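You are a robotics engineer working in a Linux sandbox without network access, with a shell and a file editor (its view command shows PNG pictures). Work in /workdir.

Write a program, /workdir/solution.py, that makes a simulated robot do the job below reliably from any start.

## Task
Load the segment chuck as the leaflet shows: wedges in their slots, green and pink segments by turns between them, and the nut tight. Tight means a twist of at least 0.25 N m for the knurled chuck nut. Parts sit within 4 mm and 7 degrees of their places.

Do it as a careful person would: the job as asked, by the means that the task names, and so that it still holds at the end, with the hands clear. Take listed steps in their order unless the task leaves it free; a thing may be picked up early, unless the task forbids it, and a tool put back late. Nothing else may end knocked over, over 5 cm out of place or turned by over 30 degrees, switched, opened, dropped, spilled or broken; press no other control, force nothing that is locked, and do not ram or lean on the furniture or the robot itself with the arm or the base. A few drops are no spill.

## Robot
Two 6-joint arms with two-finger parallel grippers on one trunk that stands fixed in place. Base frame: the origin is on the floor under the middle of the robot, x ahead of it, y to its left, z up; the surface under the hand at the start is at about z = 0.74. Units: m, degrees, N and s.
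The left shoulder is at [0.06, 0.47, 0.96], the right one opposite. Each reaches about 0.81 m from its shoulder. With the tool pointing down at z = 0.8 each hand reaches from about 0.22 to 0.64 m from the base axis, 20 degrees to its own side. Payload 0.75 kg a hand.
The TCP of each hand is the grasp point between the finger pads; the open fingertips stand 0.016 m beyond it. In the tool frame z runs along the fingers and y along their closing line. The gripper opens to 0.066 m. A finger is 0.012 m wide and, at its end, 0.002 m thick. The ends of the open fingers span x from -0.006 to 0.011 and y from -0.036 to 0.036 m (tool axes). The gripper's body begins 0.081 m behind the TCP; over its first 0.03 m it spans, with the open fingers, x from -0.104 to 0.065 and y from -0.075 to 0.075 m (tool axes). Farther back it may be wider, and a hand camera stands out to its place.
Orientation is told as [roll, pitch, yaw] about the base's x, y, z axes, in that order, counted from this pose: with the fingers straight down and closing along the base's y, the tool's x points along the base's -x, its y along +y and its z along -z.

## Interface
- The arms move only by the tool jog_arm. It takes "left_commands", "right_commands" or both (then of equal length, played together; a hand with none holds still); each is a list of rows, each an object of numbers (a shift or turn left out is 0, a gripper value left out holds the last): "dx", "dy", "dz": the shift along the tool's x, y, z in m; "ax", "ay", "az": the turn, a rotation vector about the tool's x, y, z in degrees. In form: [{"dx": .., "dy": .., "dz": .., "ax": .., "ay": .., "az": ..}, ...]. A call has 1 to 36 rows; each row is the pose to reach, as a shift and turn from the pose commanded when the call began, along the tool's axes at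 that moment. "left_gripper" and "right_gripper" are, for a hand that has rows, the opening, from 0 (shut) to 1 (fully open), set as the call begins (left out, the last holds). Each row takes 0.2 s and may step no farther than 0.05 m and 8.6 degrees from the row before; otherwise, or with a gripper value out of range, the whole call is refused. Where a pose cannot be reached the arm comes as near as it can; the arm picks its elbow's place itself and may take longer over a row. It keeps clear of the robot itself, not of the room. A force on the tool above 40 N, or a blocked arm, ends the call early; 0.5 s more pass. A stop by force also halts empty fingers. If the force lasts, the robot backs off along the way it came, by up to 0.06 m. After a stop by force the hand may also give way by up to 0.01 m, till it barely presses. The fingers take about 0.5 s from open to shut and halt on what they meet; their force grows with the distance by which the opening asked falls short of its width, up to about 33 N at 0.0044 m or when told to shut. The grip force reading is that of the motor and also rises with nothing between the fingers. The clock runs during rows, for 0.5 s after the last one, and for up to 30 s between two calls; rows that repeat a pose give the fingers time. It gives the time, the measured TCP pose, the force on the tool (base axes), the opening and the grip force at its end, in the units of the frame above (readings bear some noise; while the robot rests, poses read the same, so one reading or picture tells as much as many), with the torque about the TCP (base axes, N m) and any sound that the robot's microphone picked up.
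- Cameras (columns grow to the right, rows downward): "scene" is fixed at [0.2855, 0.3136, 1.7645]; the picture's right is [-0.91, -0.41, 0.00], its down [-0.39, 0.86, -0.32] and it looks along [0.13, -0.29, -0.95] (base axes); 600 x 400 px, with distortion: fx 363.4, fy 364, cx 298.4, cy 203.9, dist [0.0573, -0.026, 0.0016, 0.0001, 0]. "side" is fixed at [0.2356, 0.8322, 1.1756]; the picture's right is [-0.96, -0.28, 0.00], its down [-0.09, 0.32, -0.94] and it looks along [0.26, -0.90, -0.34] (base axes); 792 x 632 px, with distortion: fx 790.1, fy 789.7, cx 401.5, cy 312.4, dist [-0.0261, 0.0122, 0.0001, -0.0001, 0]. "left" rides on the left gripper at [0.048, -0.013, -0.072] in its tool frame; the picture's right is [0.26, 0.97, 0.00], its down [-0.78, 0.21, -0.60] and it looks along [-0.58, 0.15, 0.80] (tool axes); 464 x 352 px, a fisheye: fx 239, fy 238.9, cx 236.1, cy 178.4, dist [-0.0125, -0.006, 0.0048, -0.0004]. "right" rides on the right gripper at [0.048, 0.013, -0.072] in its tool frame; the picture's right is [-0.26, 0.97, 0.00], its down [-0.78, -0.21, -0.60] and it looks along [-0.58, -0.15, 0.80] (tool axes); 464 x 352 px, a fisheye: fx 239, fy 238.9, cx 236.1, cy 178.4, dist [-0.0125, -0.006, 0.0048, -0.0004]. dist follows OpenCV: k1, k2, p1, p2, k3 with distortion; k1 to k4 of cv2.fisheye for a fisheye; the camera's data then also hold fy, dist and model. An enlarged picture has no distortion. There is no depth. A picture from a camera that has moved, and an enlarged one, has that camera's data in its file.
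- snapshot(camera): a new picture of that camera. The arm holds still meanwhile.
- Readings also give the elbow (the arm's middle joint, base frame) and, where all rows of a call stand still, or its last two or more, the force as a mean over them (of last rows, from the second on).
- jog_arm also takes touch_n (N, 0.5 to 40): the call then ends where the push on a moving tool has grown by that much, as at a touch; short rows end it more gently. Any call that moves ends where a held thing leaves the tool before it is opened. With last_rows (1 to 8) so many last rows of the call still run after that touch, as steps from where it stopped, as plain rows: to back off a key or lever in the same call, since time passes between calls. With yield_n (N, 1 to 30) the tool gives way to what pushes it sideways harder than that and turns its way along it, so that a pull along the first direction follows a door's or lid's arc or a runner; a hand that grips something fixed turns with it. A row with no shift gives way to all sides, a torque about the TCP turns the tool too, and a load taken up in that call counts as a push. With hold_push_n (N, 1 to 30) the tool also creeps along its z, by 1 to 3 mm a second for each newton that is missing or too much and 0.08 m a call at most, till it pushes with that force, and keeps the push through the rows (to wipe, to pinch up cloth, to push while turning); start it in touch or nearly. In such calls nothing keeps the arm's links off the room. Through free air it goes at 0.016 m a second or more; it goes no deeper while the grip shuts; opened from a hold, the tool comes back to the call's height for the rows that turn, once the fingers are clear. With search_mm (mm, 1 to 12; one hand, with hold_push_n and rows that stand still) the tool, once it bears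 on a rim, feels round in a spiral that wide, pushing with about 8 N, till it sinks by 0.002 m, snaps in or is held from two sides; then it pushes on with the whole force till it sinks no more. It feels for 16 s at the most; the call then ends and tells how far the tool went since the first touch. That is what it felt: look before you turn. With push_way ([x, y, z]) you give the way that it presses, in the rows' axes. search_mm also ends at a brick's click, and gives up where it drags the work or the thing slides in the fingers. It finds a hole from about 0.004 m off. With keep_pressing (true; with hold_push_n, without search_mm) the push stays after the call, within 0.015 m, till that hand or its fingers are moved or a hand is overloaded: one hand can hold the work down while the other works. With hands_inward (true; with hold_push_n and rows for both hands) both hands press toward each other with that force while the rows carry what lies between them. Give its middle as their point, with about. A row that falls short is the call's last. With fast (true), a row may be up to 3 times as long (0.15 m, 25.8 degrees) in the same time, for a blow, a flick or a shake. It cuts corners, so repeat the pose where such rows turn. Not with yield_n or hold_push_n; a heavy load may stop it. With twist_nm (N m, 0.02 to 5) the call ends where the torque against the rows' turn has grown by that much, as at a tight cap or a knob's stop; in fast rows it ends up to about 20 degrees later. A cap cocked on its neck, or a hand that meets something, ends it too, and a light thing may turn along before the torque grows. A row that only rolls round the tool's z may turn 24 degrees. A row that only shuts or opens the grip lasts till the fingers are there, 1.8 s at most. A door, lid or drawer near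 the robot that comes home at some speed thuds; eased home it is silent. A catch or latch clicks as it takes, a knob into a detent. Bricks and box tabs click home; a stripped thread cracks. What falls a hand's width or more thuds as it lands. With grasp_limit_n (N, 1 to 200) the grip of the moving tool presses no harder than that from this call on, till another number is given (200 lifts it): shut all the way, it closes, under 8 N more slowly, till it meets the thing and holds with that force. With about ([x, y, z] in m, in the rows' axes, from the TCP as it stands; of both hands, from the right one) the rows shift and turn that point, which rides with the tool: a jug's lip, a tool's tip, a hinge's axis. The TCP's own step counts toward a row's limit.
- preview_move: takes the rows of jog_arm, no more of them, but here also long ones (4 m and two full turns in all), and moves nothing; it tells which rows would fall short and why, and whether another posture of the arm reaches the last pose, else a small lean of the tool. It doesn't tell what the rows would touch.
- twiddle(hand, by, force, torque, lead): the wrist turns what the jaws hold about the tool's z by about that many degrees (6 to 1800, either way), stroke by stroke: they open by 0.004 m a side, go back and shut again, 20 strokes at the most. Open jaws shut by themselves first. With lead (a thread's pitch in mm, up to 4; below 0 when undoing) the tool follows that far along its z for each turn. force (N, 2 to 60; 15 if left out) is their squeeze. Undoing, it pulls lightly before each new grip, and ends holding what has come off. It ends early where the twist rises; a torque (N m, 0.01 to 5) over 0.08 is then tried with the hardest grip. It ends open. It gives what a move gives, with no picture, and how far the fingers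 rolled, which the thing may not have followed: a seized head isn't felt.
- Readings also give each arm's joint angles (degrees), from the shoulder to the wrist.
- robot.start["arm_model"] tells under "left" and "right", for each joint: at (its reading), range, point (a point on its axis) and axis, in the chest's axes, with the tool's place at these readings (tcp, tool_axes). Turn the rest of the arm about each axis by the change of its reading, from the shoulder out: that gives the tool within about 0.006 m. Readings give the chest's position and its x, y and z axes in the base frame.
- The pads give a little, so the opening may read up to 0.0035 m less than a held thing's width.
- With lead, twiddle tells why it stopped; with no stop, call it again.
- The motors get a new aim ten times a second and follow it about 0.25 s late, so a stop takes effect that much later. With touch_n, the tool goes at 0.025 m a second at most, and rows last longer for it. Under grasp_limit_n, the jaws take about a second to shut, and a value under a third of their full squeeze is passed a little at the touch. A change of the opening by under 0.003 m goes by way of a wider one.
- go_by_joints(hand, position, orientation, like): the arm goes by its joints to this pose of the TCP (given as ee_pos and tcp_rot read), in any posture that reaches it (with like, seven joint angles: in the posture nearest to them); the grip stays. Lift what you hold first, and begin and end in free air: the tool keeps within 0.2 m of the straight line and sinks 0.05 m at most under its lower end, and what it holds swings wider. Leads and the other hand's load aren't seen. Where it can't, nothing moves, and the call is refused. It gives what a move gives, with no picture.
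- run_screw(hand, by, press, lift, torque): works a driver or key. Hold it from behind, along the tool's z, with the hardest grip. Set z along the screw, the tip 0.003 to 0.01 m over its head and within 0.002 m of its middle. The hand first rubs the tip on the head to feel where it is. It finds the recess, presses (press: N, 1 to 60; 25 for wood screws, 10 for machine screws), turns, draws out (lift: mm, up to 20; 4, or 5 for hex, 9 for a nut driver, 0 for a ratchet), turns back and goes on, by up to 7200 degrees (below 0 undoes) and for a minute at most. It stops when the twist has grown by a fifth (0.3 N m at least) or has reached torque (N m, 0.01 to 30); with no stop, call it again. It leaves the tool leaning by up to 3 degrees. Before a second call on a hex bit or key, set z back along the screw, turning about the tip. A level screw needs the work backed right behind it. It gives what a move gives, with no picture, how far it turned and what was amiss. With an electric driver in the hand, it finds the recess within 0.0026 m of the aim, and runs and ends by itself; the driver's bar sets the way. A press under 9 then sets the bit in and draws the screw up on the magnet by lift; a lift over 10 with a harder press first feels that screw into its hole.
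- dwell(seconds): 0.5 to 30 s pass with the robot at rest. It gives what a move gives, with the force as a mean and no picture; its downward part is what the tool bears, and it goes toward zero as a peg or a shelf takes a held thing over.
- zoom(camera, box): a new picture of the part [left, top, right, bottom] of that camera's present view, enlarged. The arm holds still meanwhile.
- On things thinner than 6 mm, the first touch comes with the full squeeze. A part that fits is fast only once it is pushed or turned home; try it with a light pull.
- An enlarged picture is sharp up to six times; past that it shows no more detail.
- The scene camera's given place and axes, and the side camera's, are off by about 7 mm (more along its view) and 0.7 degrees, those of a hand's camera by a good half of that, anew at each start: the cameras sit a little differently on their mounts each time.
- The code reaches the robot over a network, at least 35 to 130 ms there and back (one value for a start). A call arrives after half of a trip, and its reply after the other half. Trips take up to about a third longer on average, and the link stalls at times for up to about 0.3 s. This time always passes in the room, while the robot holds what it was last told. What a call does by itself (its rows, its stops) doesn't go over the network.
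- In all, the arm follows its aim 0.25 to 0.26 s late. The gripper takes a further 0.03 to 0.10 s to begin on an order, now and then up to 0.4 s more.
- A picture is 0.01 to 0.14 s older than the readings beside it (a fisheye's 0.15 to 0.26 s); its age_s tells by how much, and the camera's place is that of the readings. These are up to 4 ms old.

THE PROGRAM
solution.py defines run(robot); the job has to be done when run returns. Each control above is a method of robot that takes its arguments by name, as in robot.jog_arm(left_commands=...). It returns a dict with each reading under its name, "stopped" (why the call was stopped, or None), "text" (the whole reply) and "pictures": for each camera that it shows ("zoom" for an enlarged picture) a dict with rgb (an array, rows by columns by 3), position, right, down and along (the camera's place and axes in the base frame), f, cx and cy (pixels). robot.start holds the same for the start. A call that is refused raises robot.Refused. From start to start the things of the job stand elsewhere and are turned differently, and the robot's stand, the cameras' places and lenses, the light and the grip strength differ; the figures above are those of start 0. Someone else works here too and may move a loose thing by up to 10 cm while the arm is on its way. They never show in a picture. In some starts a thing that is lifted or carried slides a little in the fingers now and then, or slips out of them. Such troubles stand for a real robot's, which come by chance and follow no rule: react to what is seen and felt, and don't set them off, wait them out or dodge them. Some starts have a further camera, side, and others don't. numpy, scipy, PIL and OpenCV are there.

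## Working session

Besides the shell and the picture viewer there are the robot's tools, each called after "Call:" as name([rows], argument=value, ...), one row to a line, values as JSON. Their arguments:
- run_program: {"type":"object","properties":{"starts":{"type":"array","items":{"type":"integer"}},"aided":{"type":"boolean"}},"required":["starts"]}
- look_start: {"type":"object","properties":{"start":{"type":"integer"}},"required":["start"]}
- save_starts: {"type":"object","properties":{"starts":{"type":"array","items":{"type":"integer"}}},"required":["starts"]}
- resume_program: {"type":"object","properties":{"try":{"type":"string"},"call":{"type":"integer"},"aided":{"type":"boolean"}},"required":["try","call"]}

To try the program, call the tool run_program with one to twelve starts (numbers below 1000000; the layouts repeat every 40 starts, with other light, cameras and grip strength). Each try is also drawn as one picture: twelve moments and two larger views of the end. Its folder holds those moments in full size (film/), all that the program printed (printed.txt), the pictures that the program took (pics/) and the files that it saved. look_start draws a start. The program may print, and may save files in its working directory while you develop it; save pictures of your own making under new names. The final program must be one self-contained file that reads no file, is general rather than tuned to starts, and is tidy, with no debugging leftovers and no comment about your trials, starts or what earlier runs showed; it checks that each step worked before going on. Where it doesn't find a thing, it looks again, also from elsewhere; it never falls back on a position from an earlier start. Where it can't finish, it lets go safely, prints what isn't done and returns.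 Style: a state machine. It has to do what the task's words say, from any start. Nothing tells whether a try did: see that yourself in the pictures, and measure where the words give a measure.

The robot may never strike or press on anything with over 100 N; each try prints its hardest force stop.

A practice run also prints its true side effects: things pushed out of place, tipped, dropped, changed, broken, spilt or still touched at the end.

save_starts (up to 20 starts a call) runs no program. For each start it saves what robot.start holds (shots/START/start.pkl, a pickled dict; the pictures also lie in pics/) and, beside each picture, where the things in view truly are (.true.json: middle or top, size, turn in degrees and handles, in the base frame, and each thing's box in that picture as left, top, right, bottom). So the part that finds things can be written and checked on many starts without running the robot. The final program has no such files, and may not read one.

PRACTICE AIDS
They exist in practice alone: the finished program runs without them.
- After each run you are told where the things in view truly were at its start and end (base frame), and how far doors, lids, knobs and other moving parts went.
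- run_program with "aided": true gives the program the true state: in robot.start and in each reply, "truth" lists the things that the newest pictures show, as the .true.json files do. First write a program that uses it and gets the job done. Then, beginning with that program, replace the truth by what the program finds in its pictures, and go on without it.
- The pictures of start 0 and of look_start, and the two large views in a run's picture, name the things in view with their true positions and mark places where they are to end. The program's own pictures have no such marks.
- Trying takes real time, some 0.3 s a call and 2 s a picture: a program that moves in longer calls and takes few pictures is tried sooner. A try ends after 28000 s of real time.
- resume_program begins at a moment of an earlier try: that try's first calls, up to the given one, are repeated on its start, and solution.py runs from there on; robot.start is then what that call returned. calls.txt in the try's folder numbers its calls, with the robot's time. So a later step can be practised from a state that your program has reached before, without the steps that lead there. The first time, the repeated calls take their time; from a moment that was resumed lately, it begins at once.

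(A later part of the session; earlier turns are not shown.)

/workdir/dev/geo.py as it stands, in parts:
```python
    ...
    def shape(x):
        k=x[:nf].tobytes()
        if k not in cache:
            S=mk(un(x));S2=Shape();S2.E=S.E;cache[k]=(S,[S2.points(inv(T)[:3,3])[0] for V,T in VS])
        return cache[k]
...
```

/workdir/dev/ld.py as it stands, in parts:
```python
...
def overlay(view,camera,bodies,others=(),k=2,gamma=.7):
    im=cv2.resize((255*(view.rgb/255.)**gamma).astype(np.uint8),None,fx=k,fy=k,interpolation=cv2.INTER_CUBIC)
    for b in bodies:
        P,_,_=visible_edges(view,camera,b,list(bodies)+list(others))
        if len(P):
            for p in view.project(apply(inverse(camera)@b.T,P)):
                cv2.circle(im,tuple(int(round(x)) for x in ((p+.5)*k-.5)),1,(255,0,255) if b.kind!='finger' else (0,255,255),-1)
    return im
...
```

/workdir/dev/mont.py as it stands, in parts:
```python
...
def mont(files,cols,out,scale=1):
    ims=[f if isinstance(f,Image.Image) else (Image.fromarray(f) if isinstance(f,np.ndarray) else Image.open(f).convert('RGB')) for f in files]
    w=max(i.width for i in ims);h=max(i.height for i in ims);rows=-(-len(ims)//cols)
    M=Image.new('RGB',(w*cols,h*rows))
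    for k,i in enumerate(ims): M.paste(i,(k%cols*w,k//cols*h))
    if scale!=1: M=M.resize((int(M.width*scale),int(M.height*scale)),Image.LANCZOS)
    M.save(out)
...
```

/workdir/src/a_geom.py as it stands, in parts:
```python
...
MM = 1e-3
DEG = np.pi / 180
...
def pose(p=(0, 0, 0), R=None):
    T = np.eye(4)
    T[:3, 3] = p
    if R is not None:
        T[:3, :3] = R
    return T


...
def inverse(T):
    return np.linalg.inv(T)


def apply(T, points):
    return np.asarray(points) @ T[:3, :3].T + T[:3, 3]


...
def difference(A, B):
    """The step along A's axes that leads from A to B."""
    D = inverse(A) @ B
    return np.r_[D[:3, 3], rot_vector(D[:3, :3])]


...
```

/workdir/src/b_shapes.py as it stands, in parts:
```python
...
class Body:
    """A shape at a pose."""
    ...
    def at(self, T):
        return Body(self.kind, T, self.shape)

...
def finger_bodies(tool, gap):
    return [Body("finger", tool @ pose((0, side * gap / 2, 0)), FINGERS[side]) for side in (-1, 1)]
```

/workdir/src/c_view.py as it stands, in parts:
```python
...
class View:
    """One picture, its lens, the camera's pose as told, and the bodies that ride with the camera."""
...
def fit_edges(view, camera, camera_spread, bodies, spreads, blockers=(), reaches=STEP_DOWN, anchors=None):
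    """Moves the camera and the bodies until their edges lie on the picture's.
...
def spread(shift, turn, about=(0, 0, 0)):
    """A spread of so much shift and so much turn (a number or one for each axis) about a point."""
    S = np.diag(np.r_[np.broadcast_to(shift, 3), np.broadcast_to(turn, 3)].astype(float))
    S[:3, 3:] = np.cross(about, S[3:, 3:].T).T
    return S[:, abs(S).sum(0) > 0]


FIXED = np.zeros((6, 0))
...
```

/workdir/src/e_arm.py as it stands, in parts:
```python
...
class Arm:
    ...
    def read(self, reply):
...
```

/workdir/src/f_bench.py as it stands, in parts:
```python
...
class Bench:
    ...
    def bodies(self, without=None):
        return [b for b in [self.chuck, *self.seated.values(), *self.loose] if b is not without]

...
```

```bash
cd /workdir && sed -n 30,42p runs/007_start63/out.txt | cut -c1-260; sed -n 64,67p runs/007_start63/out.txt | cut -c1-260;echo; grep -v "^ \|^=" runs/007_start{40,41,53,63}/out.txt | cut -c10-120 | awk '{printf "%s | ", $0} END{print ""}' | sed 's/start//g; s/\/out.txt//g' | cut -c1-5000; grep -h "look.*load" runs/007_start*/out.txt | awk '{print $6}' | sort -n | uniq -c | head -20
```

```text
    mv c37 3r to [543.3 -59.2 122.3] err [-2.4  3.4  2.6] dq [ 0.5  0.5 -1.5  0.2  1.1  0.4] eq [ 0.32  0.6  -1.7   0.13  1.39  0.15] F [-6.4, -5.3, -0.8] g 30.1
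    mv c38 9r to [547.1 -64.9  65.7] err [ 1.5 -2.3  1. ] dq [-0.3  2.2  6.9  0.3 -9.3 -1.4] eq [-0.25 -0.43  0.7   0.07 -0.47 -0.15] F [1.3, 1.7, 1.2] g 30.1
    mv c39 3r to [547.1 -59.4  63.4] err [1.4 3.3 2. ] dq [ 0.3  0.6 -0.4 -0.  -0.1  0.1] eq [ 0.21 -0.06 -0.12 -0.14 -0.75  0.24] F [-0.1, -0.7, 0.8] g 30.1
    mv c40 3r to [541.  -69.1  53.3] err [-4.7 -6.5 -8.1] dq [-0.2  0.1  0.1  0.1  0.7 -0.2] eq [-0.27  0.15  0.98  0.13  0.87 -0.29] F [-6.5, -5.5, 1.0] g 30.1
    mv c41 4r to [548.2 -56.7  67.8] err [2.5 6.  6.4] dq [ 0.3 -0.2 -1.  -0.1 -0.9  0.3] eq [ 0.4   0.34 -1.75 -0.41  0.26  0.4 ] F [-2.0, -1.3, -1.1] g 30.1
    mv c42 4r to [545.9 -64.4  57.5] err [ 0.2 -1.8 -3.9] dq [-0.4 -0.3  1.8  0.4 -0.3 -0.4] eq [-0.23 -0.04  0.86  0.35 -0.77 -0.14] F [5.5, 4.7, -3.0] g 30.1
    mv c43 3r to [546.3 -61.8  63.7] err [0.6 0.9 2.3] dq [ 0.2  0.  -0.8 -0.4  0.7  0.1] eq [ 0.05  0.45 -1.37 -0.16  1.1   0.09] F [-5.2, -4.2, 0.8] g 30.1
== drag t=77.7 c44 
  !! call 45 stopped in row 6 (right hand): the held thing left the tool; the commanded pose is now the measured one []
the right arm stopped: stopped in row 6 (right hand): the held thing left the tool; the commanded pose is now the measured one
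== recover t=79.5 c45 
== survey t=81.1 c46 
    mv c48 40r to [ 230.6 -639.2  273.4] err [ 0.2  0.9 -7.3] dq [-83.8 -76.2  67.1  -7.8  23.1  29.5] eq [-0.73  0.57  0.96  1.13 -0.86 -0.85] F [-1.3, 2.6, -1.5] g 30.0
== drag t=121.5 c69 
  !! call 70 stopped in row 6 (right hand): the held thing left the tool; the commanded pose is now the measured one []
the right arm stopped: stopped in row 6 (right hand): the held thing left the tool; the commanded pose is now the measured one
== recover t=123.3 c70 

40:the fingers did not get round the chuck | 40:the fingers did not get round the chuck | 40:the fingers did not get round the chuck | 40:the fingers did not get round the chuck | 40:the right arm stopped: stopped in row 1 (right hand): the arm was blocked; the commanded pose i | 40:('slot', 5) left 2.3 | 40:('slot', 0) left 0.9 | 40:('slot', 4) left 18.0 | 40:('slot', 4) left 1.4 | 40:('slot', 1) left 13.0 | 40:('slot', 1) left 12.5 | 40:('slot', 1) left 20.6 | 40:('slot', 1) left 1.1 | 40:('slot', 3) left 22.0 | 40:('slot', 3) left 20.8 | 40:('slot', 3) left 1.0 | 40:('slot', 2) left 0.9 | 40:('pocket', 2) left 28.8 | 40:('pocket', 2) left 29.2 | 40:('pocket', 2) left 31.0 | 40:('pocket', 2) left 30.3 | 40:the fingers did not get round the green | 40:('pocket', 2) left 29.7 | 40:('pocket', 2) left 38.9 | 40:the green is not seen in the fingers | 41:the fingers did not get round the chuck | 41:('slot', 0) left 2.7 | 41:('slot', 1) left 7.7 | 41:('slot', 1) left 14.2 | 41:('slot', 1) left 21.6 | 41:('slot', 1) left 1.2 | 41:('slot', 3) left 17.4 | 41:('slot', 3) left 16.6 | 41:('slot', 3) left 16.9 | 41:('slot', 3) left 17.2 | 41:the fingers did not get round the wedge | 41:('slot', 5) left 2.8 | 41:('slot', 3) left 17.1 | 41:('slot', 3) left 18.2 | 41:('slot', 3) left 16.5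 | 41:('slot', 3) left 17.7 | 41:('slot', 4) left 3.6 | 41:('slot', 4) left 6.8 | 41:('slot', 4) left 5.4 | 41:('slot', 4) left 6.9 | 41:('slot', 4) left 8.7 | 41:('slot', 4) left 7.0 | 41:('slot', 4) left 8.5 | 41:('slot', 4) left 8.1 | 41:('slot', 4) left 0.3 | 41:('slot', 3) left 16.6 | 41:('slot', 3) left 17.0 | 41:('slot', 3) left 15.4 | 41:('slot', 3) left 15.6 | 41:('slot', 3) left 8.1 | 41:('slot', 3) left 8.0 | 41:('slot', 3) left 8.6 | 41:('slot', 3) left 7.4 | 41:('slot', 3) left 10.3 | 41:('slot', 3) left 10.0 | 41:('slot', 3) left 9.4 | 41:('slot', 3) left 10.1 | 41:the fingers did not get round the wedge | 41:tilted {'name': 'brass wedge', 'centre': [0.338, 0.065, 0.777], 'size': [0.051, 0.027, 0.03], ' | 41:('slot', 3) left 8.1 | 41:('slot', 3) left 8.8 | 41:('slot', 3) left 8.6 | 41:('slot', 3) left 8.9 | 41:('slot', 3) left 12.1 | 41:('slot', 3) left 0.6 | 41:('slot', 2) left -0.5 | 41:the fingers did not get round the green | 41:tilted {'name': 'brass wedge', 'centre': [0.338, 0.065, 0.777], 'size': [0.051, 0.027, 0.03], ' | 41:('pocket', 4) left 29.7 | 41:('pocket', 4) left 1.9 | 41:('pocket', 2) left 33.1 | 41:('pocket', 2) left 33.9 | 41:('pocket', 2) left 27.2 | 41:('pocket', 2) left 33.7 | 41:the green is not seen in the fingers | 53:('slot', 1) left 1.2 | 53:('slot', 2) left 0.6 | 53:('slot', 0) left -0.0 | 53:('slot', 3) left 33.5 | 53:('slot', 3) left 11.9 | 53:('slot', 3) left 1.6 | 53:('slot', 5) left 16.0 | 53:('slot', 5) left 14.8 | 53:('slot', 5) left 14.2 | 53:('slot', 5) left 13.2 | 53:('slot', 5) left 12.2 | 53:('slot', 5) left 18.9 | 53:('slot', 5) left 9.9 | 53:('slot', 5) left 0.4 | 53:('slot', 4) left 19.4 | 53:('slot', 4) left 18.9 | 53:('slot', 4) left 17.7 | 53:('slot', 4) left 20.2 | 53:('slot', 4) left 19.7 | 53:('slot', 4) left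 18.8 | 53:('slot', 4) left 20.4 | 53:('slot', 4) left 18.1 | 53:('slot', 4) left 29.1 | 53:('slot', 4) left 18.2 | 53:('slot', 4) left 19.8 | 53:('slot', 4) left 0.8 | 53:('pocket', 5) left 2.7 | 53:('pocket', 3) left 24.6 | 53:('pocket', 3) left 34.5 | 53:('pocket', 3) left 36.3 | 53:('pocket', 3) left 31.0 | 53:the green is not seen in the fingers | 63:the right arm stopped: stopped in row 6 (right hand): the held thing left the tool; the command | 63:the right arm stopped: stopped in row 6 (right hand): the held thing left the tool; the command | 63:the right arm stopped: stopped in row 7 (right hand): the held thing left the tool; the command | 63:('slot', 5) left 3.4 | 63:('slot', 5) left 8.1 | 63:('slot', 5) left 4.1 | 63:('slot', 5) left 3.9 | 63:('slot', 5) left 2.8 | 63:('slot', 0) left 8.7 | 63:('slot', 0) left 10.1 | 63:('slot', 0) left 9.7 | 63:('slot', 0) left 9.0 | 63:('slot', 0) left 11.8 | 63:('slot', 0) left 11.3 | 63:('slot', 0) left 12.5 | 63:('slot', 0) left 16.7 | 63:('slot', 0) left 1.7 | 63:('slot', 4) left 0.9 | 63:the wedge is not where it was seen | 63:the wedge is not where it was seen | 63:the wedge is not where it was seen | 63:the wedge is not where it was seen | 63:the wedge is not where it was seen | 63:the wedge is not where it was seen | 63:the wedge is not where it was seen | 63:the wedge is not where it was seen | 63:the wedge is not where it was seen | 
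      1 0.42
      1 0.43
      1 0.44
      1 0.49
      1 0.50
      1 0.55
      1 0.56
      1 0.57
      1 0.58
      5 0.60
      3 0.61
      1 0.62
      6 0.63
      3 0.64
      2 0.65
      1 0.66
      4 0.67
      4 0.68
      4 0.69
      8 0.70
```

```bash
cd /workdir && for s in 40 41 53; do grep -B6 "not seen in the fingers" runs/007_start$s/out.txt | cut -c1-200; done
```

```text
    mv c1064 4r to [425.3  25.  120.2] err [-2.1 -1.2  1. ] dq [ 0.5 -0.1  1.  -1.3  2.1  1.3] eq [-0.12 -0.43  0.75 -0.32 -0.28  0.49] F [-0.4, 4.3, 24.3] g 26.1
    mv c1065 2r to [425.5  23.6 119.9] err [-1.9 -2.6  0.7] dq [ 0.1  0.4 -0.6  0.3  0.2 -0.4] eq [-0.24  1.07 -2.2  -0.35  1.11 -0.8 ] F [0.5, 2.2, 26.1] g 26.0
    mv c1066 2r to [424.   23.3 120. ] err [-3.4 -2.8  0.8] dq [ 0.3 -1.1  2.3  0.3 -1.2  0.9] eq [-0.51 -0.53  0.82  0.25 -0.49 -0.13] F [3.3, -1.9, 20.8] g 25.7
    mv c1067 3r to [424.2  23.5 119.7] err [-3.2 -2.7  0.5] dq [ 0.5  0.5 -0.7 -0.3  0.4  0.2] eq [-0.36  0.01 -0.05 -0.19  0.05  0.62] F [-3.0, 3.7, 24.6] g 25.7
    mv c1068 3r to [423.8  23.5 119.7] err [-3.6 -2.7  0.4] dq [ 0.4 -0.   0.1  0.2 -0.1 -0.6] eq [-0.35 -0.48  0.94 -0.26 -0.47  0.2 ] F [2.1, -3.6, 20.2] g 25.7
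  look 147 c1069 l load 0.42 [ 0. -0.  0. -0. -0.  0.] NOFIT 0.2s
the green is not seen in the fingers
    mv c2266 5r to [468.5  64.8 119.3] err [ 0.5 -1.4  7.4] dq [-0.1  0.3  0.9  0.3 -0.6 -0.2] eq [-0.06 -0.1  -1.23 -0.09  0.83  0.02] F [-3.2, 2.4, 2.5] g 25.8
('pocket', 2) left 33.7
    mv c2268 3r to [467.9  68.4 122.4] err [-0.1  2.3  0.7] dq [ 0.1 -0.2  0.3  0.   0.4 -0.7] eq [ 0.17 -0.16  0.21 -0.03  0.38  0.38] F [1.2, -1.2, -3.7] g 25.8
== set_down t=3341.3 c2268 
    mv c2270 48r to [572.8 348.  181.5] err [-2.8 -1.7 -1. ] dq [ 17.9 -36.5  55.9  41.5 -41.9 200.7] eq [ 0.19 -0.67  1.18 -1.31 -1.14  0.54] F [4.2, -1.8, -3.5] g 25.8
  look 295 c2271 l load 0.44 [ 0.  0.  0.  0. -0. -0.] NOFIT 0.2s
the green is not seen in the fingers
    mv c1242 5r to [445.8   3.4 122.9] err [ 4.9 -1.3  6.8] dq [-0.3  0.2  1.  -0.3 -0.7 -0. ] eq [ 0.13 -0.23 -0.68  0.63 -0.12 -0.48] F [0.6, 1.1, 9.7] g 25.9
('pocket', 3) left 31.0
    mv c1244 5r to [444.4   6.2 125.7] err [ 3.6  1.6 -2.2] dq [-0.  -0.7 -0.  -0.9  1.7  0.6] eq [ 0.14  0.64 -0.86  0.87  0.63 -0.33] F [0.2, 2.2, -3.5] g 25.9
== set_down t=1651.6 c1244 
    mv c1245 18r to [517.8 144.7 135.8] err [ -4.7  -0.9 -10. ] dq [ 11.2  -7.8  10.2  15.4   0.3 -40.7] eq [-0.04  0.56  0.73 -1.2  -0.5   0.62] F [4.4, -3.8, -3.3] g 25.9
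  look 172 c1246 l load 0.43 [0. 0. 0. 0. 0. 0.] NOFIT 0.2s
the green is not seen in the fingers
```

```bash
cd /workdir && grep -n "look" runs/007_start53/out.txt | tail -32 | cut -c1-170 | head -32; cat dev/mont.py; cd dev; python3 -c "
from ld import *
ims=[cv2.imread(f'/workdir/runs/007_start53/looks/{n:03d}.jpg')[...,::-1] for n in (147,149,151,156,158,172)]
mont(ims,3,'/workdir/tmp/m.png')"
```

```text
1010:  look 141 c1022 r load 0.81 [ 0.1  0.  -0.1  0.1 -0.2  0. ] cam [-0.1 -0.4 -0.1  0.  -0.  -0.1] ch0.74/227 we0.82/99 we0.88/84 gr0.97/73 gr0.91/50 pl0.97/73 0.2s
1016:  look 142 c1028 r load 0.82 [-0.1  0.   0.   0.   0.1  0.1] cam [0.3 0.5 0.3 0.1 0.1 0.1] ch0.78/211 we0.82/104 we0.91/79 gr0.96/66 gr0.89/44 pl0.98/66 0.2s
1028:  look 143 c1040 r load 0.80 [ 0.1  0.  -0.1 -0.  -0.2 -0. ] cam [ 0.1  0.1  0.1  0.   0.1 -0. ] ch0.75/207 we0.83/101 we0.91/76 gr0.95/67 gr0.91/44 pl0.97/65 0.2s
1034:  look 144 c1046 r load 0.81 [ 0.  -0.  -0.  -0.1  0.  -0. ] cam [ 0.3  0.1 -0.   0.   0.   0. ] ch0.75/219 we0.87/97 we0.90/78 gr0.98/71 gr0.93/49 pl0.97/71 0.2s
1040:  look 145 c1052 r load 0.82 [-0.   0.   0.   0.1  0.   0.1] cam [-0.5 -0.7  0.2  0.1  0.1 -0. ] ch0.78/215 we0.85/104 we0.86/73 gr0.98/64 gr0.88/44 pl0.97/69 0.2s
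1046:  look 146 c1058 r load 0.83 [ 0.2 -0.  -0.2 -0.1 -0.3 -0.1] cam [ 0.3  0.4  0.1 -0.2  0.  -0. ] ch0.72/201 we0.81/105 we0.89/92 gr0.97/67 gr0.91/42 pl0.97/59 0.2s
1052:  look 147 c1064 r load 0.83 [-0.   0.   0.1  0.2 -0.   0. ] cam [ 0.  -0.4 -0.   0.   0.1  0.1] ch0.73/211 we0.82/99 we0.91/85 gr0.97/72 gr0.89/48 pl0.97/72 0.2s
1069:  look 148 c1082 r  cam [-0.4  0.5  0.6  0.1  0.2  0.1] ch0.79/234 we0.87/95 we0.82/41 we0.82/97 gr0.98/92 gr0.94/79 pl0.97/72 0.2s
1074:  look 149 c1087 l  cam [ 3.6  3.1  1.4  0.2 -0.5  0.2] gr0.96/32 gr0.92/60 pi0.97/134 gr0.87/117 pi0.95/84 0.1s
1076:  look 150 c1089 l  cam [ 0.3 -2.9  3.1 -0.3  0.1  0.1] gr0.92/63 pi0.98/56 gr0.86/161 0.1s
1085:  look 151 c1099 l load 0.75 [ 0.8 -0.2  2.4 -0.3  0.9  1.5] cam [ 0.2 -0.2  0.  -0.1 -0.1 -0.1] gr0.94/65 pi0.97/75 0.1s
1088:  look 152 c1101 l load 0.88 [ 0.2  0.   0.1  0.1  0.1 -0.4] cam [-0.   0.4 -1.4  0.4  0.2  0. ] ch0.85/292 we0.89/76 we0.89/58 we0.74/104 we0.75/63 we0.70/26 pi0.98
1094:  look 153 c1107 l load 0.90 [-0.4  0.2  0.1  0.2  0.3 -0.1] cam [-0.3 -0.8  0.1  0.1  0.2  0.1] ch0.82/199 we0.90/57 we0.88/58 we0.83/69 pi0.82/146 pi0.85/131 0.2s
1100:  look 154 c1113 l load 0.88 [ 0.3 -0.1 -0.  -0.1 -0.3  0.1] cam [-0.1  0.1 -0.1  0.1  0.  -0. ] ch0.81/201 we0.86/27 we0.89/63 we0.92/48 we0.86/59 pi0.84/149 pi0.90
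1106:  look 155 c1119 l load 0.86 [-0.2  0.2  0.   0.2  0.1 -0.1] cam [-0.   0.  -0.   0.   0.   0.1] ch0.83/203 we0.91/54 we0.90/58 we0.84/66 pi0.82/148 pi0.85/130 0.2s
1121:  look 156 c1135 l  cam [ 0.2 -0.7  0.2  0.1 -0.  -0.1] ch0.82/234 we0.89/59 we0.89/58 we0.74/42 we0.79/35 gr0.85/137 gr0.86/49 pi0.85/195 pi0.82/131 0.3s
1125:  look 157 c1138 l  cam [ 1.8 -0.6  1.4 -0.  -0.4 -0.3] ch0.84/107 gr0.85/161 pi0.83/58 gr0.89/68 pi0.95/169 pi0.93/127 pl0.96/50 0.2s
1127:  look 158 c1140 l  cam [ 0.1 -0.4  0.2  0.  -0.   0.1] ch0.77/53 gr0.82/161 pi0.84/28 gr0.92/41 pi0.95/161 pi0.94/119 pl0.96/51 0.2s
1136:  look 159 c1150 l load 0.87 [ 0.1  0.5  2.  -0.4 -2.1  1. ] cam [ 0.1 -0.7  1.   0.  -0.  -0. ] ch0.96/29 gr0.91/64 pi0.93/107 pi0.93/117 0.1s
1139:  look 160 c1153 l load 0.86 [-1.4  0.  -2.4 -1.5  1.   1.6] cam [ 0.  -0.1  0.4 -0.2  0.2  0.2] ch0.88/221 we0.88/106 we0.71/28 we0.85/43 we0.81/55 we0.85/43 co0.85
1145:  look 161 c1159 l load 0.83 [-0.2  1.  -0.   0.7  0.2  0. ] cam [-0.6 -0.5 -0.1 -0.   0.2  0. ] ch0.84/189 we0.85/59 we0.83/47 we0.78/45 we0.87/46 co0.89/130 0.2s
1151:  look 162 c1165 l load 0.79 [-3.9  1.6  1.   0.8  2.5  0.3] cam [-0.3  0.4 -0.5 -0.   0.1  0. ] ch0.86/170 we0.86/86 we0.80/43 we0.80/45 we0.86/36 co0.88/130 0.2s
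1157:  look 163 c1171 l load 0.72 [-1.7  1.8  0.6  1.   1.   0.7] cam [ 0.3  0.4  0.6 -0.2  0.2  0.1] ch0.86/159 we0.89/91 we0.81/37 we0.81/45 we0.86/41 co0.90/131 0.2s
1163:  look 164 c1177 l load 0.67 [-2.8  3.2  0.6  2.2  1.9  0.5] cam [-0.7 -0.3 -0.7  0.1  0.   0. ] ch0.86/166 we0.89/95 we0.82/36 we0.81/50 we0.87/37 co0.85/122 0.3s
1176:  look 165 c1190 l load 0.71 [ 0.4  4.3  0.3  3.1 -0.3  0.3] cam [-0.  -0.5  0.1  0.1  0.2  0.1] ch0.86/149 we0.89/76 we0.81/33 we0.82/50 we0.86/40 co0.91/117 0.2s
1182:  look 166 c1196 l load 0.68 [-1.1  4.1  1.   2.4  0.4  1.4] cam [-0.  -0.  -0.3 -0.   0.1  0. ] ch0.85/160 we0.91/75 we0.81/29 we0.82/59 we0.84/33 co0.87/55 0.2s
1188:  look 167 c1202 l load 0.61 [-0.2  1.3  0.3  0.7  0.1  0.6] cam [ 0.2 -0.  -0.3  0.   0.1 -0.1] ch0.85/153 we0.92/74 we0.83/54 co0.84/42 0.5s
1198:  look 168 c1212 l load 0.64 [-1.   2.6  0.8  1.2  0.4  1.3] cam [-0.2 -0.1  0.4 -0.   0.   0.1] ch0.85/149 we0.90/74 we0.87/54 co0.85/34 0.2s
1204:  look 169 c1218 l load 0.60 [-3.9  5.   2.4  2.2  2.   0.9] cam [-0.   0.3 -0.1  0.1 -0.   0.1] ch0.84/153 we0.92/72 we0.81/26 we0.87/57 0.4s
1210:  look 170 c1224 l load 0.61 [-1.2  0.7 -0.   0.1  0.9  0.7] cam [-0.1 -0.2 -0.1  0.  -0.   0.1] ch0.84/137 we0.92/71 we0.88/52 0.4s
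1220:  look 171 c1234 l load 0.64 [-2.5  0.6  0.4  0.1  1.7  0.1] cam [-0.   0.   0.2  0.1  0.1 -0. ] ch0.85/138 we0.91/71 we0.89/56 0.2s
1233:  look 172 c1246 l load 0.43 [0. 0. 0. 0. 0. 0.] NOFIT 0.2s
import sys,numpy as np
from PIL import Image
def mont(files,cols,out,scale=1):
    ims=[f if isinstance(f,Image.Image) else (Image.fromarray(f) if isinstance(f,np.ndarray) else Image.open(f).convert('RGB')) for f in files]
    w=max(i.width for i in ims);h=max(i.height for i in ims);rows=-(-len(ims)//cols)
    M=Image.new('RGB',(w*cols,h*rows))
    for k,i in enumerate(ims): M.paste(i,(k%cols*w,k//cols*h))
    if scale!=1: M=M.resize((int(M.width*scale),int(M.height*scale)),Image.LANCZOS)
    M.save(out)
if __name__=='__main__':
    mont(sys.argv[3:],int(sys.argv[1]),'/workdir/tmp/m.png',float(sys.argv[2]))
```

View /workdir/tmp/m.png

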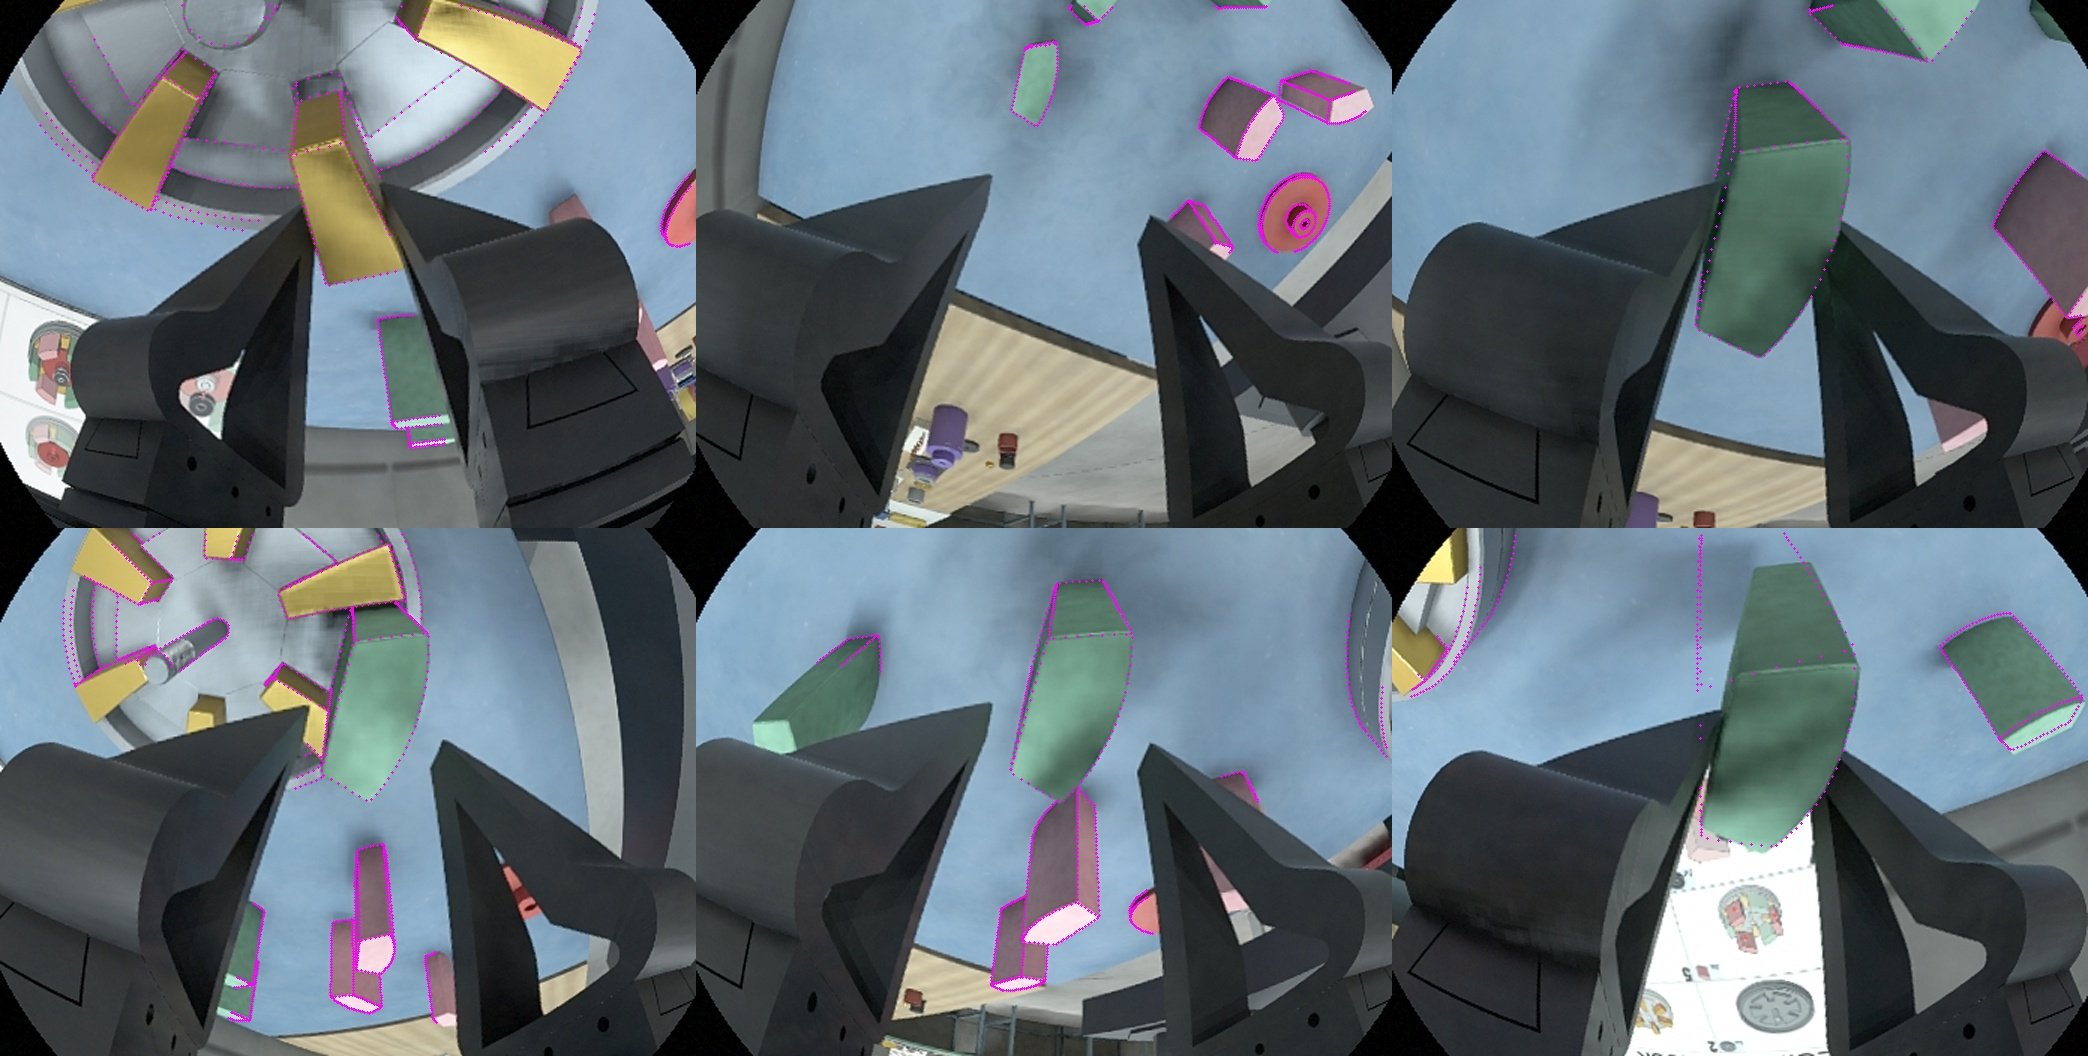

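```bash
cd /workdir/dev && cat > lk.py <<'E'
from ld import *
def loadlook(run,n):
    st,r=pickle.load(open(f'/workdir/runs/{run}/looks/{n:03d}.pkl','rb'))
    side=[k for k in r['pictures']][0]
    V=View(r['pictures'][side],finger_bodies(inverse(st['mount']),st['gap']))
    st['B']=[Body(k,T) for k,T,_,_ in st['bodies']];st['side']=side;st['r']=r
    return st,V
U=np.r_[[1e3]*3,[57.3]*3]
E
cat > t.py <<'E'
from lk import *
ims=[]
st0,V=loadlook('007_start53',159);L0=Body('green',st0['load'][1]);print(L0.T)
for n in range(159,173):
    st,V=loadlook('007_start53',n);back=inverse(st['mount'])
    others=[b.at(inverse(st['cam'])@b.T) for b in st['B']]
    room=spread(1.5*MM,2*DEG,apply(inverse(L0.T),PAD))
    f=fit_edges(V,pose(),FIXED,[L0.at(back@L0.T)],[room],others,(9,7,5,3.5,2.5,2.5))
    print(n,f.support,f.counts,difference(back@L0.T,f.bodies[0].T)*U,st['gap'])
    if n in(159,160,163,166,170,172):
        ims.append(overlay(V,pose(),f.bodies,others,k=3)[30:700,520:1020])
mont(ims,3,'/workdir/tmp/m.png')
E
python3 t.py; for s in 40 41 53 63; do grep -B1 "== se" ../runs/007_start$s/out.txt | grep "look.*load" | cut -c1-70| head -9; done
```

```text
[[-0.01  0.99 -0.14  0.01]
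 [ 1.    0.01  0.    0.  ]
 [ 0.   -0.14 -0.99  0.08]
 [ 0.    0.    0.    1.  ]]
159 [0.87] [117.] [ 0.08  0.53  1.96 -0.42 -2.04  1.01] 0.0261
160 [0.81] [145.] [-1.69  0.42 -0.53 -1.97 -0.73  2.07] 0.026
161 [0.8] [146.] [-1.83  1.62 -0.4  -1.16 -0.74  2.33] 0.026
162 [0.84] [145.] [-1.85 -0.01 -1.08 -2.14 -0.32  1.34] 0.026
163 [0.82] [145.] [-1.84  0.13 -0.91 -2.08 -0.45  1.72] 0.026
164 [0.81] [145.] [-1.83  0.13 -0.96 -2.06 -0.42  1.72] 0.026
165 [0.83] [148.] [-2.37  6.21 -1.03  2.87  0.07  1.96] 0.0259
166 [0.84] [148.] [-2.39  6.32 -0.92  2.9   0.01  2.04] 0.0259
167 [0.86] [148.] [-2.38  6.25 -1.03  2.88  0.05  2.  ] 0.0259
168 [0.85] [148.] [-2.41  6.27 -1.02  2.89  0.06  1.97] 0.0259
169 [0.88] [148.] [-2.39  6.25 -1.1   2.9   0.09  1.99] 0.0259
170 [0.85] [148.] [-2.4   6.17 -1.11  2.83  0.06  1.98] 0.0259
171 [0.83] [148.] [-2.4   6.22 -1.07  2.85  0.05  1.98] 0.0259
172 [0.84] [148.] [-2.33  8.84 -0.24  4.79 -0.33  2.41] 0.0259
  look 9 c43 l load 0.79 [-0.2 -0.1  1.3 -0.2  0.3 -0.7] cam [-0.4  0.
  look 32 c247 r load 0.90 [ 0.1 -0.9  1.4  0.9 -0.6 -0.8] cam [ 0.2 -
  look 38 c293 r load 0.79 [ 0.3  0.7  1.4  0.3  0.9 -0. ] cam [-0.   
  look 47 c355 r load 0.76 [0.6 1.3 1.5 1.2 0.2 0.1] cam [-0.2 -0.1  0
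  look 60 c453 r load 0.71 [-1.  -2.3  1.5  0.3  0.6 -3.2] NOFIT 0.0s
  look 78 c593 r load 0.79 [-0.4  0.5  1.5 -0.   0.8 -1. ] cam [-0.2 -
  look 97 c729 r load 0.79 [-0.   1.   1.3  0.1  1.   0.9] NOFIT 0.0s
  look 107 c797 l load 0.76 [-0.1  0.3  0.9  0.5 -0.5  0.1] cam [ 0.5 
  look 132 c973 l load 0.86 [ 0.2  1.   0.6  0.5 -0.1  0.1] cam [-0.6 
  look 18 c160 r load 0.91 [-0.1 -1.1  2.   0.5 -0.5 -0.5] cam [-0.5 -
  look 26 c218 r load 0.72 [ 1.2 -1.   0.6 -4.3 -0.1  0.4] cam [-0.8 -
  look 50 c392 r load 0.93 [-0.6 -0.4  0.4 -1.1  1.   0.3] cam [ 0.  -
  look 74 c574 l load 0.86 [ 0.7  2.8 -0.2  8.2 -0.7 -0.7] cam [ 0.5  
  look 83 c638 r load 0.81 [-0.5  2.7  1.  -0.3 -0.3  0.7] NOFIT 0.1s
  look 99 c761 l load 0.90 [ 1.3  5.2 -0.6  5.7 -1.7  1.7] cam [ 0.5 -
  look 119 c926 l load 0.86 [ 2.7  4.5 -1.7  5.6 -3.6  1.1] cam [ 0.1 
  look 143 c1114 l load 0.89 [-0.6  0.8  1.2 -0.2  0.   0.6] NOFIT 0.0
  look 152 c1180 r load 0.93 [-0.3 -0.7  0.8 -0.3 -0.2 -0.3] cam [ 0.1
  look 11 c73 r load 0.89 [ 0.   1.4  0.9 -0.1 -0.8  0.1] cam [ 0.1 -1
  look 17 c117 r load 0.83 [-0.5  0.8  1.2  0.3  1.  -0.2] cam [-0.4 -
  look 26 c179 r load 0.70 [ 1.6 -1.4 -0.3 -6.1 -2.   1.9] cam [-0.5 -
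  look 35 c244 r load 0.82 [ 0.2 -0.4  1.2  0.4 -0.2 -0.4] cam [ 0.2 -
  look 54 c380 r load 0.78 [-3.2  1.9 -0.5  0.1  4.7  2.9] cam [ 0.1 -
  look 76 c542 r load 0.91 [ 0.1 -0.4  1.5  0.5 -0.6 -0.5] cam [ 0.2 -
  look 89 c653 r load 0.79 [ 0.4  1.5  2.2 -0.6  1.9  0.4] cam [ 0.1 -
  look 109 c799 r load 0.80 [-0.2  0.1  1.1  0.3  0.3  0.1] cam [-0.3 
  look 128 c937 r load 0.84 [-0.1 -0.2  1.3  0.2  0.5  0.1] cam [-0.5 
  look 18 c122 r load 0.88 [-0.3 -3.2  1.4  0.3 -0.6 -3.3] cam [ 0.2  
  look 41 c293 r load 0.83 [ 0.7 -2.2  2.2  0.7 -0.4 -1.8] cam [-0.8  
  look 50 c359 r load 0.95 [ 2.3  2.   0.4  0.1 -1.3  0.9] cam [-0.6 -
  look 66 c488 r load 0.91 [ 0.3 -0.4  1.1  1.  -0.4 -0.8] cam [ 0.1  
  look 87 c648 r load 0.94 [ 0.6 -2.1  2.   0.9  0.1 -2. ] cam [-1.6  
  look 96 c710 r load 0.90 [ 0.8 -2.   1.1  1.8 -0.9 -1.6] cam [-0.5  
```

View /workdir/tmp/m.png

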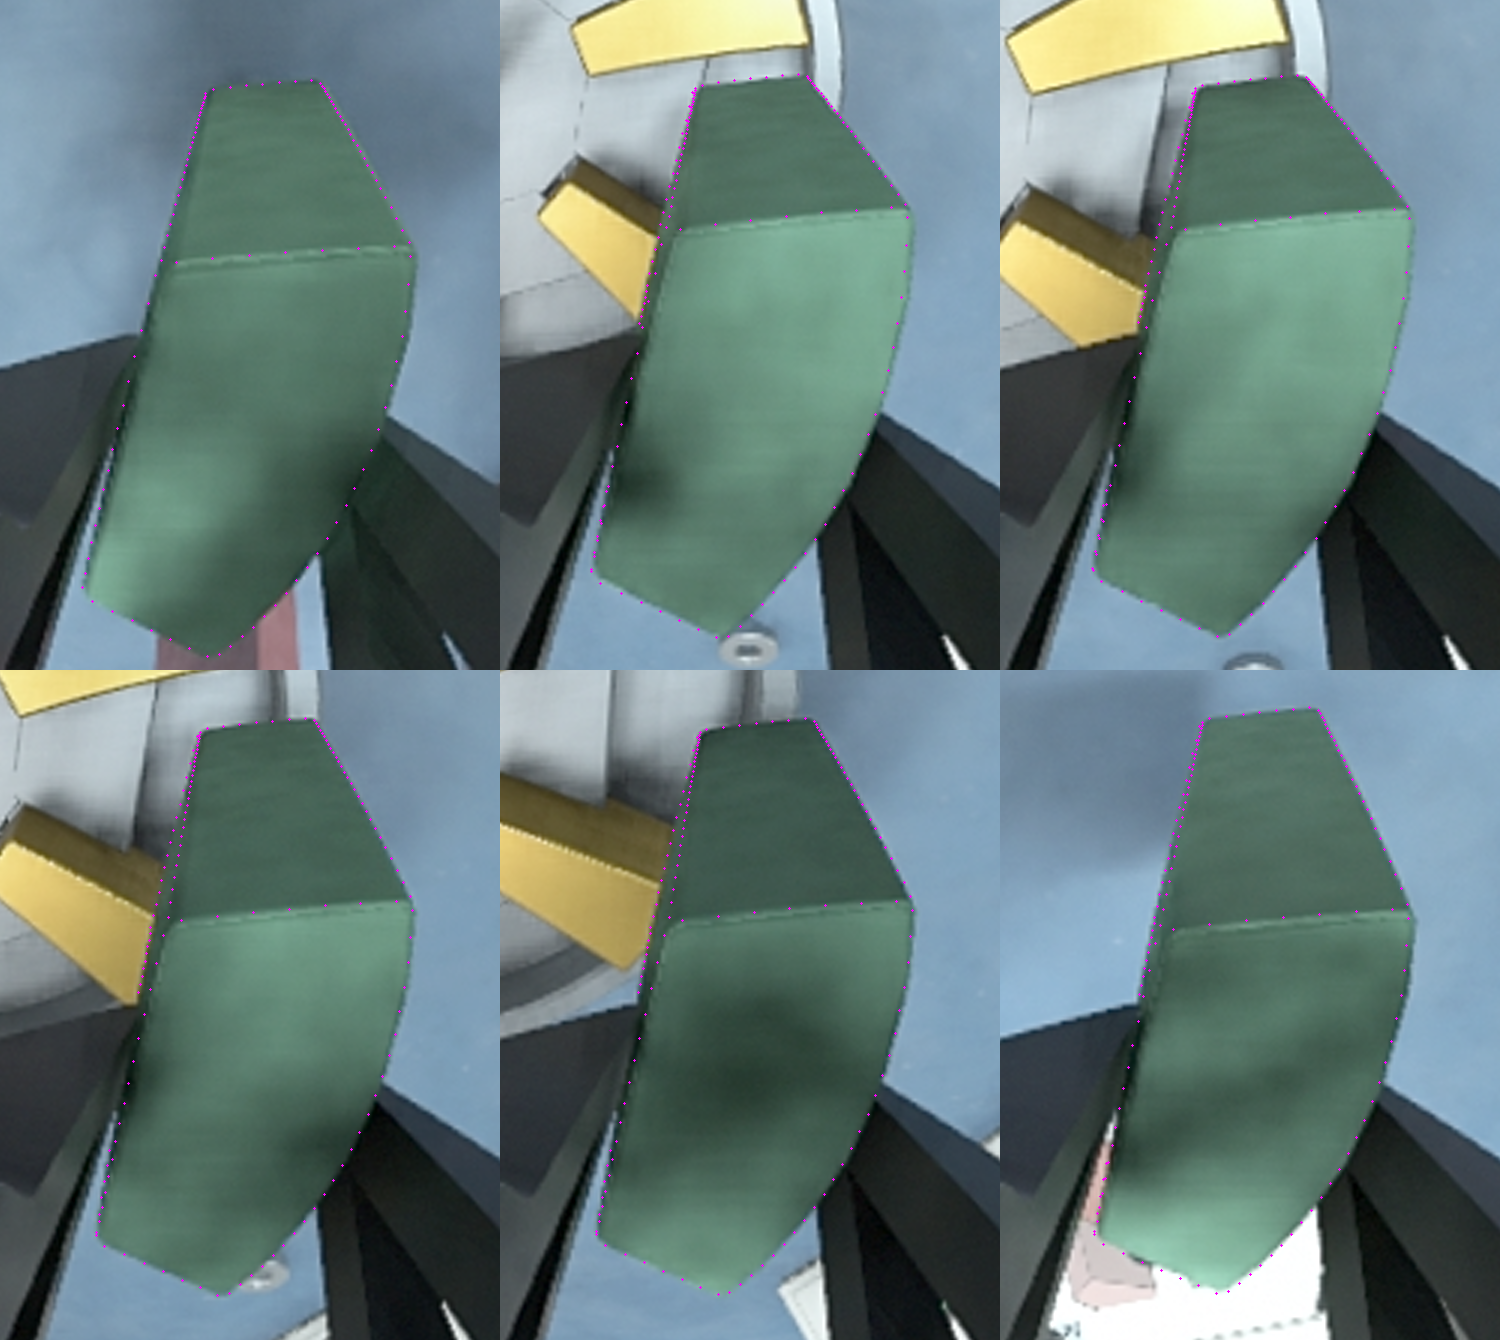

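```bash
cd /workdir/dev && cat > t.py <<'E'
from lk import *
import re
def tones(V,mode):
    x=V.rgb.astype(np.float32)
    if mode=='sqrt': t=np.sqrt(x+8)
    elif mode=='lin': t=x/22
    elif mode=='sq': t=x*x/255/22
    V.tones=cv2.GaussianBlur(t,(0,0),.6)
firsts=[]
for s in (40,41,53,63):
    L=open(f'/workdir/runs/007_start{s}/out.txt').read().split('\n')
    for a,b in zip(L,L[1:]):
        if b.startswith('== se') and 'load' in a: firsts.append((s,int(a.split()[1])))
for mode in ('sqrt','lin','sq'):
    R={}
    for s,n in firsts:
        st,V=loadlook(f'007_start{s}',n);tones(V,mode);back=inverse(st['mount']);L0=Body(*st['load'])
        others=[b.at(inverse(st['cam'])@b.T) for b in st['B']]
        f=fit_edges(V,pose(),FIXED,[L0.at(back@L0.T)],[spread(2.5*MM,3*DEG,apply(inverse(L0.T),PAD))],others,(9,7,5,3.5,2.5,2.5))
        d=(apply(st['mount']@f.bodies[0].T,L0.shape.middle)-apply(L0.T,L0.shape.middle))*1e3
        R.setdefault(L0.kind,[]).append(np.r_[d,f.support])
    for k,v in R.items(): print(mode,k,len(v),np.median(v,0),np.std(v,0))
E
python3 t.py; python3 - <<'E'
import pickle
for s in (40,53):
    L=pickle.load(open(f'/workdir/runs/007_start{s}/log.pkl','rb'))
    T=[r['truth'] for n,k,r in L if r.get('truth')][-40:]
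    seen={}
    for t in T:
        for x in (t['things'] if isinstance(t,dict) else t): seen[x['name'],round(x['centre'][0],2),round(x['centre'][1],2)]=x
    for x in list(seen.values())[:12]: print({k:v for k,v in x.items() if k!='box'})
E
```

```text
sqrt pink 1 [ 0.06  0.05 -1.46  0.78] [0. 0. 0. 0.]
sqrt wedge 36 [-0.26  0.63 -1.2   0.87] [0.85 1.63 1.19 0.07]
sqrt green 6 [-0.11 -0.32 -1.61  0.81] [0.47 0.9  0.66 0.06]
lin pink 1 [-0.12  0.08 -1.28  0.77] [0. 0. 0. 0.]
lin wedge 36 [-0.28  0.66 -1.17  0.84] [0.87 1.66 1.21 0.08]
lin green 6 [-0.04 -0.36 -1.53  0.78] [0.48 0.9  0.7  0.07]
sq pink 1 [-0.21  0.04 -1.23  0.63] [0. 0. 0. 0.]
sq wedge 36 [-0.28  0.59 -1.08  0.74] [0.93 1.69 1.31 0.13]
sq green 6 [ 0.05 -0.41 -1.47  0.59] [0.57 1.01 1.03 0.11]
{'name': 'chuck body', 'centre': [0.431, -0.058, 0.787], 'size': [0.2, 0.2, 0.094], 'yaw': -84.0, 'tilt': 0, 'foot_top_z': [0.74, 0.834]}
{'name': 'brass wedge', 'centre': [0.484, -0.02, 0.771], 'size': [0.051, 0.027, 0.03], 'yaw': 36.0, 'tilt': 0, 'foot_top_z': [0.756, 0.786]}
{'name': 'coarse grinding segment', 'centre': [0.482, 0.147, 0.782], 'size': [0.026, 0.064, 0.085], 'yaw': 100.0, 'tilt': 0, 'foot_top_z': [0.74, 0.825]}
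{'name': 'brass wedge', 'centre': [0.423, 0.006, 0.771], 'size': [0.051, 0.027, 0.03], 'yaw': 96.0, 'tilt': 3, 'foot_top_z': [0.756, 0.787]}
{'name': 'fine grinding segment', 'centre': [0.452, 0.419, 0.782], 'size': [0.026, 0.064, 0.085], 'yaw': -160.0, 'tilt': 0, 'foot_top_z': [0.74, 0.825]}
{'name': 'brass wedge', 'centre': [0.491, -0.083, 0.771], 'size': [0.051, 0.027, 0.03], 'yaw': -23.0, 'tilt': 0, 'foot_top_z': [0.756, 0.786]}
{'name': 'coarse grinding segment', 'centre': [0.646, 0.234, 0.782], 'size': [0.026, 0.064, 0.085], 'yaw': 171.0, 'tilt': 0, 'foot_top_z': [0.74, 0.825]}
{'name': 'brass wedge', 'centre': [0.381, -0.095, 0.771], 'size': [0.051, 0.027, 0.03], 'yaw': -144.0, 'tilt': 0, 'foot_top_z': [0.756, 0.786]}
{'name': 'fine grinding segment', 'centre': [0.573, 0.205, 0.782], 'size': [0.026, 0.064, 0.085], 'yaw': -137.0, 'tilt': 0, 'foot_top_z': [0.74, 0.825]}
{'name': 'brass wedge', 'centre': [0.373, -0.032, 0.771], 'size': [0.051, 0.027, 0.03], 'yaw': 155.0, 'tilt': 0, 'foot_top_z': [0.756, 0.786]}
{'name': 'coarse grinding segment', 'centre': [0.438, 0.007, 0.83], 'size': [0.026, 0.064, 0.085], 'yaw': 64.0, 'tilt': 24, 'foot_top_z': [0.779, 0.881]}
{'name': 'brass wedge', 'centre': [0.438, -0.121, 0.771], 'size': [0.051, 0.027, 0.03], 'yaw': -84.0, 'tilt': 0, 'foot_top_z': [0.756, 0.786]}
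{'name': 'chuck body', 'centre': [0.361, -0.005, 0.787], 'size': [0.2, 0.2, 0.094], 'yaw': 166.0, 'tilt': 0, 'foot_top_z': [0.74, 0.834]}
{'name': 'brass wedge', 'centre': [0.422, -0.02, 0.771], 'size': [0.051, 0.027, 0.03], 'yaw': -14.0, 'tilt': 0, 'foot_top_z': [0.756, 0.786]}
{'name': 'coarse grinding segment', 'centre': [0.441, 0.007, 0.828], 'size': [0.026, 0.064, 0.085], 'yaw': 10.0, 'tilt': 9, 'foot_top_z': [0.781, 0.876]}
{'name': 'brass wedge', 'centre': [0.344, 0.057, 0.771], 'size': [0.051, 0.027, 0.03], 'yaw': 106.0, 'tilt': 0, 'foot_top_z': [0.756, 0.786]}
{'name': 'fine grinding segment', 'centre': [0.392, 0.214, 0.782], 'size': [0.026, 0.064, 0.085], 'yaw': 148.0, 'tilt': 0, 'foot_top_z': [0.74, 0.825]}
{'name': 'brass wedge', 'centre': [0.405, 0.042, 0.771], 'size': [0.051, 0.027, 0.03], 'yaw': 47.0, 'tilt': 0, 'foot_top_z': [0.756, 0.786]}
{'name': 'coarse grinding segment', 'centre': [0.62, 0.281, 0.782], 'size': [0.026, 0.064, 0.085], 'yaw': -169.0, 'tilt': 0, 'foot_top_z': [0.74, 0.825]}
{'name': 'brass wedge', 'centre': [0.379, -0.066, 0.771], 'size': [0.051, 0.027, 0.03], 'yaw': -73.0, 'tilt': 0, 'foot_top_z': [0.756, 0.786]}
{'name': 'fine grinding segment', 'centre': [0.457, 0.301, 0.782], 'size': [0.026, 0.064, 0.085], 'yaw': 7.0, 'tilt': 0, 'foot_top_z': [0.74, 0.825]}
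{'name': 'brass wedge', 'centre': [0.316, -0.049, 0.771], 'size': [0.051, 0.027, 0.03], 'yaw': -134.0, 'tilt': 0, 'foot_top_z': [0.756, 0.786]}
{'name': 'coarse grinding segment', 'centre': [0.307, 0.05, 0.798], 'size': [0.026, 0.064, 0.085], 'yaw': 136.0, 'tilt': 0, 'foot_top_z': [0.756, 0.841]}
{'name': 'brass wedge', 'centre': [0.298, 0.011, 0.771], 'size': [0.051, 0.027, 0.03], 'yaw': 166.0, 'tilt': 0, 'foot_top_z': [0.756, 0.786]}
```

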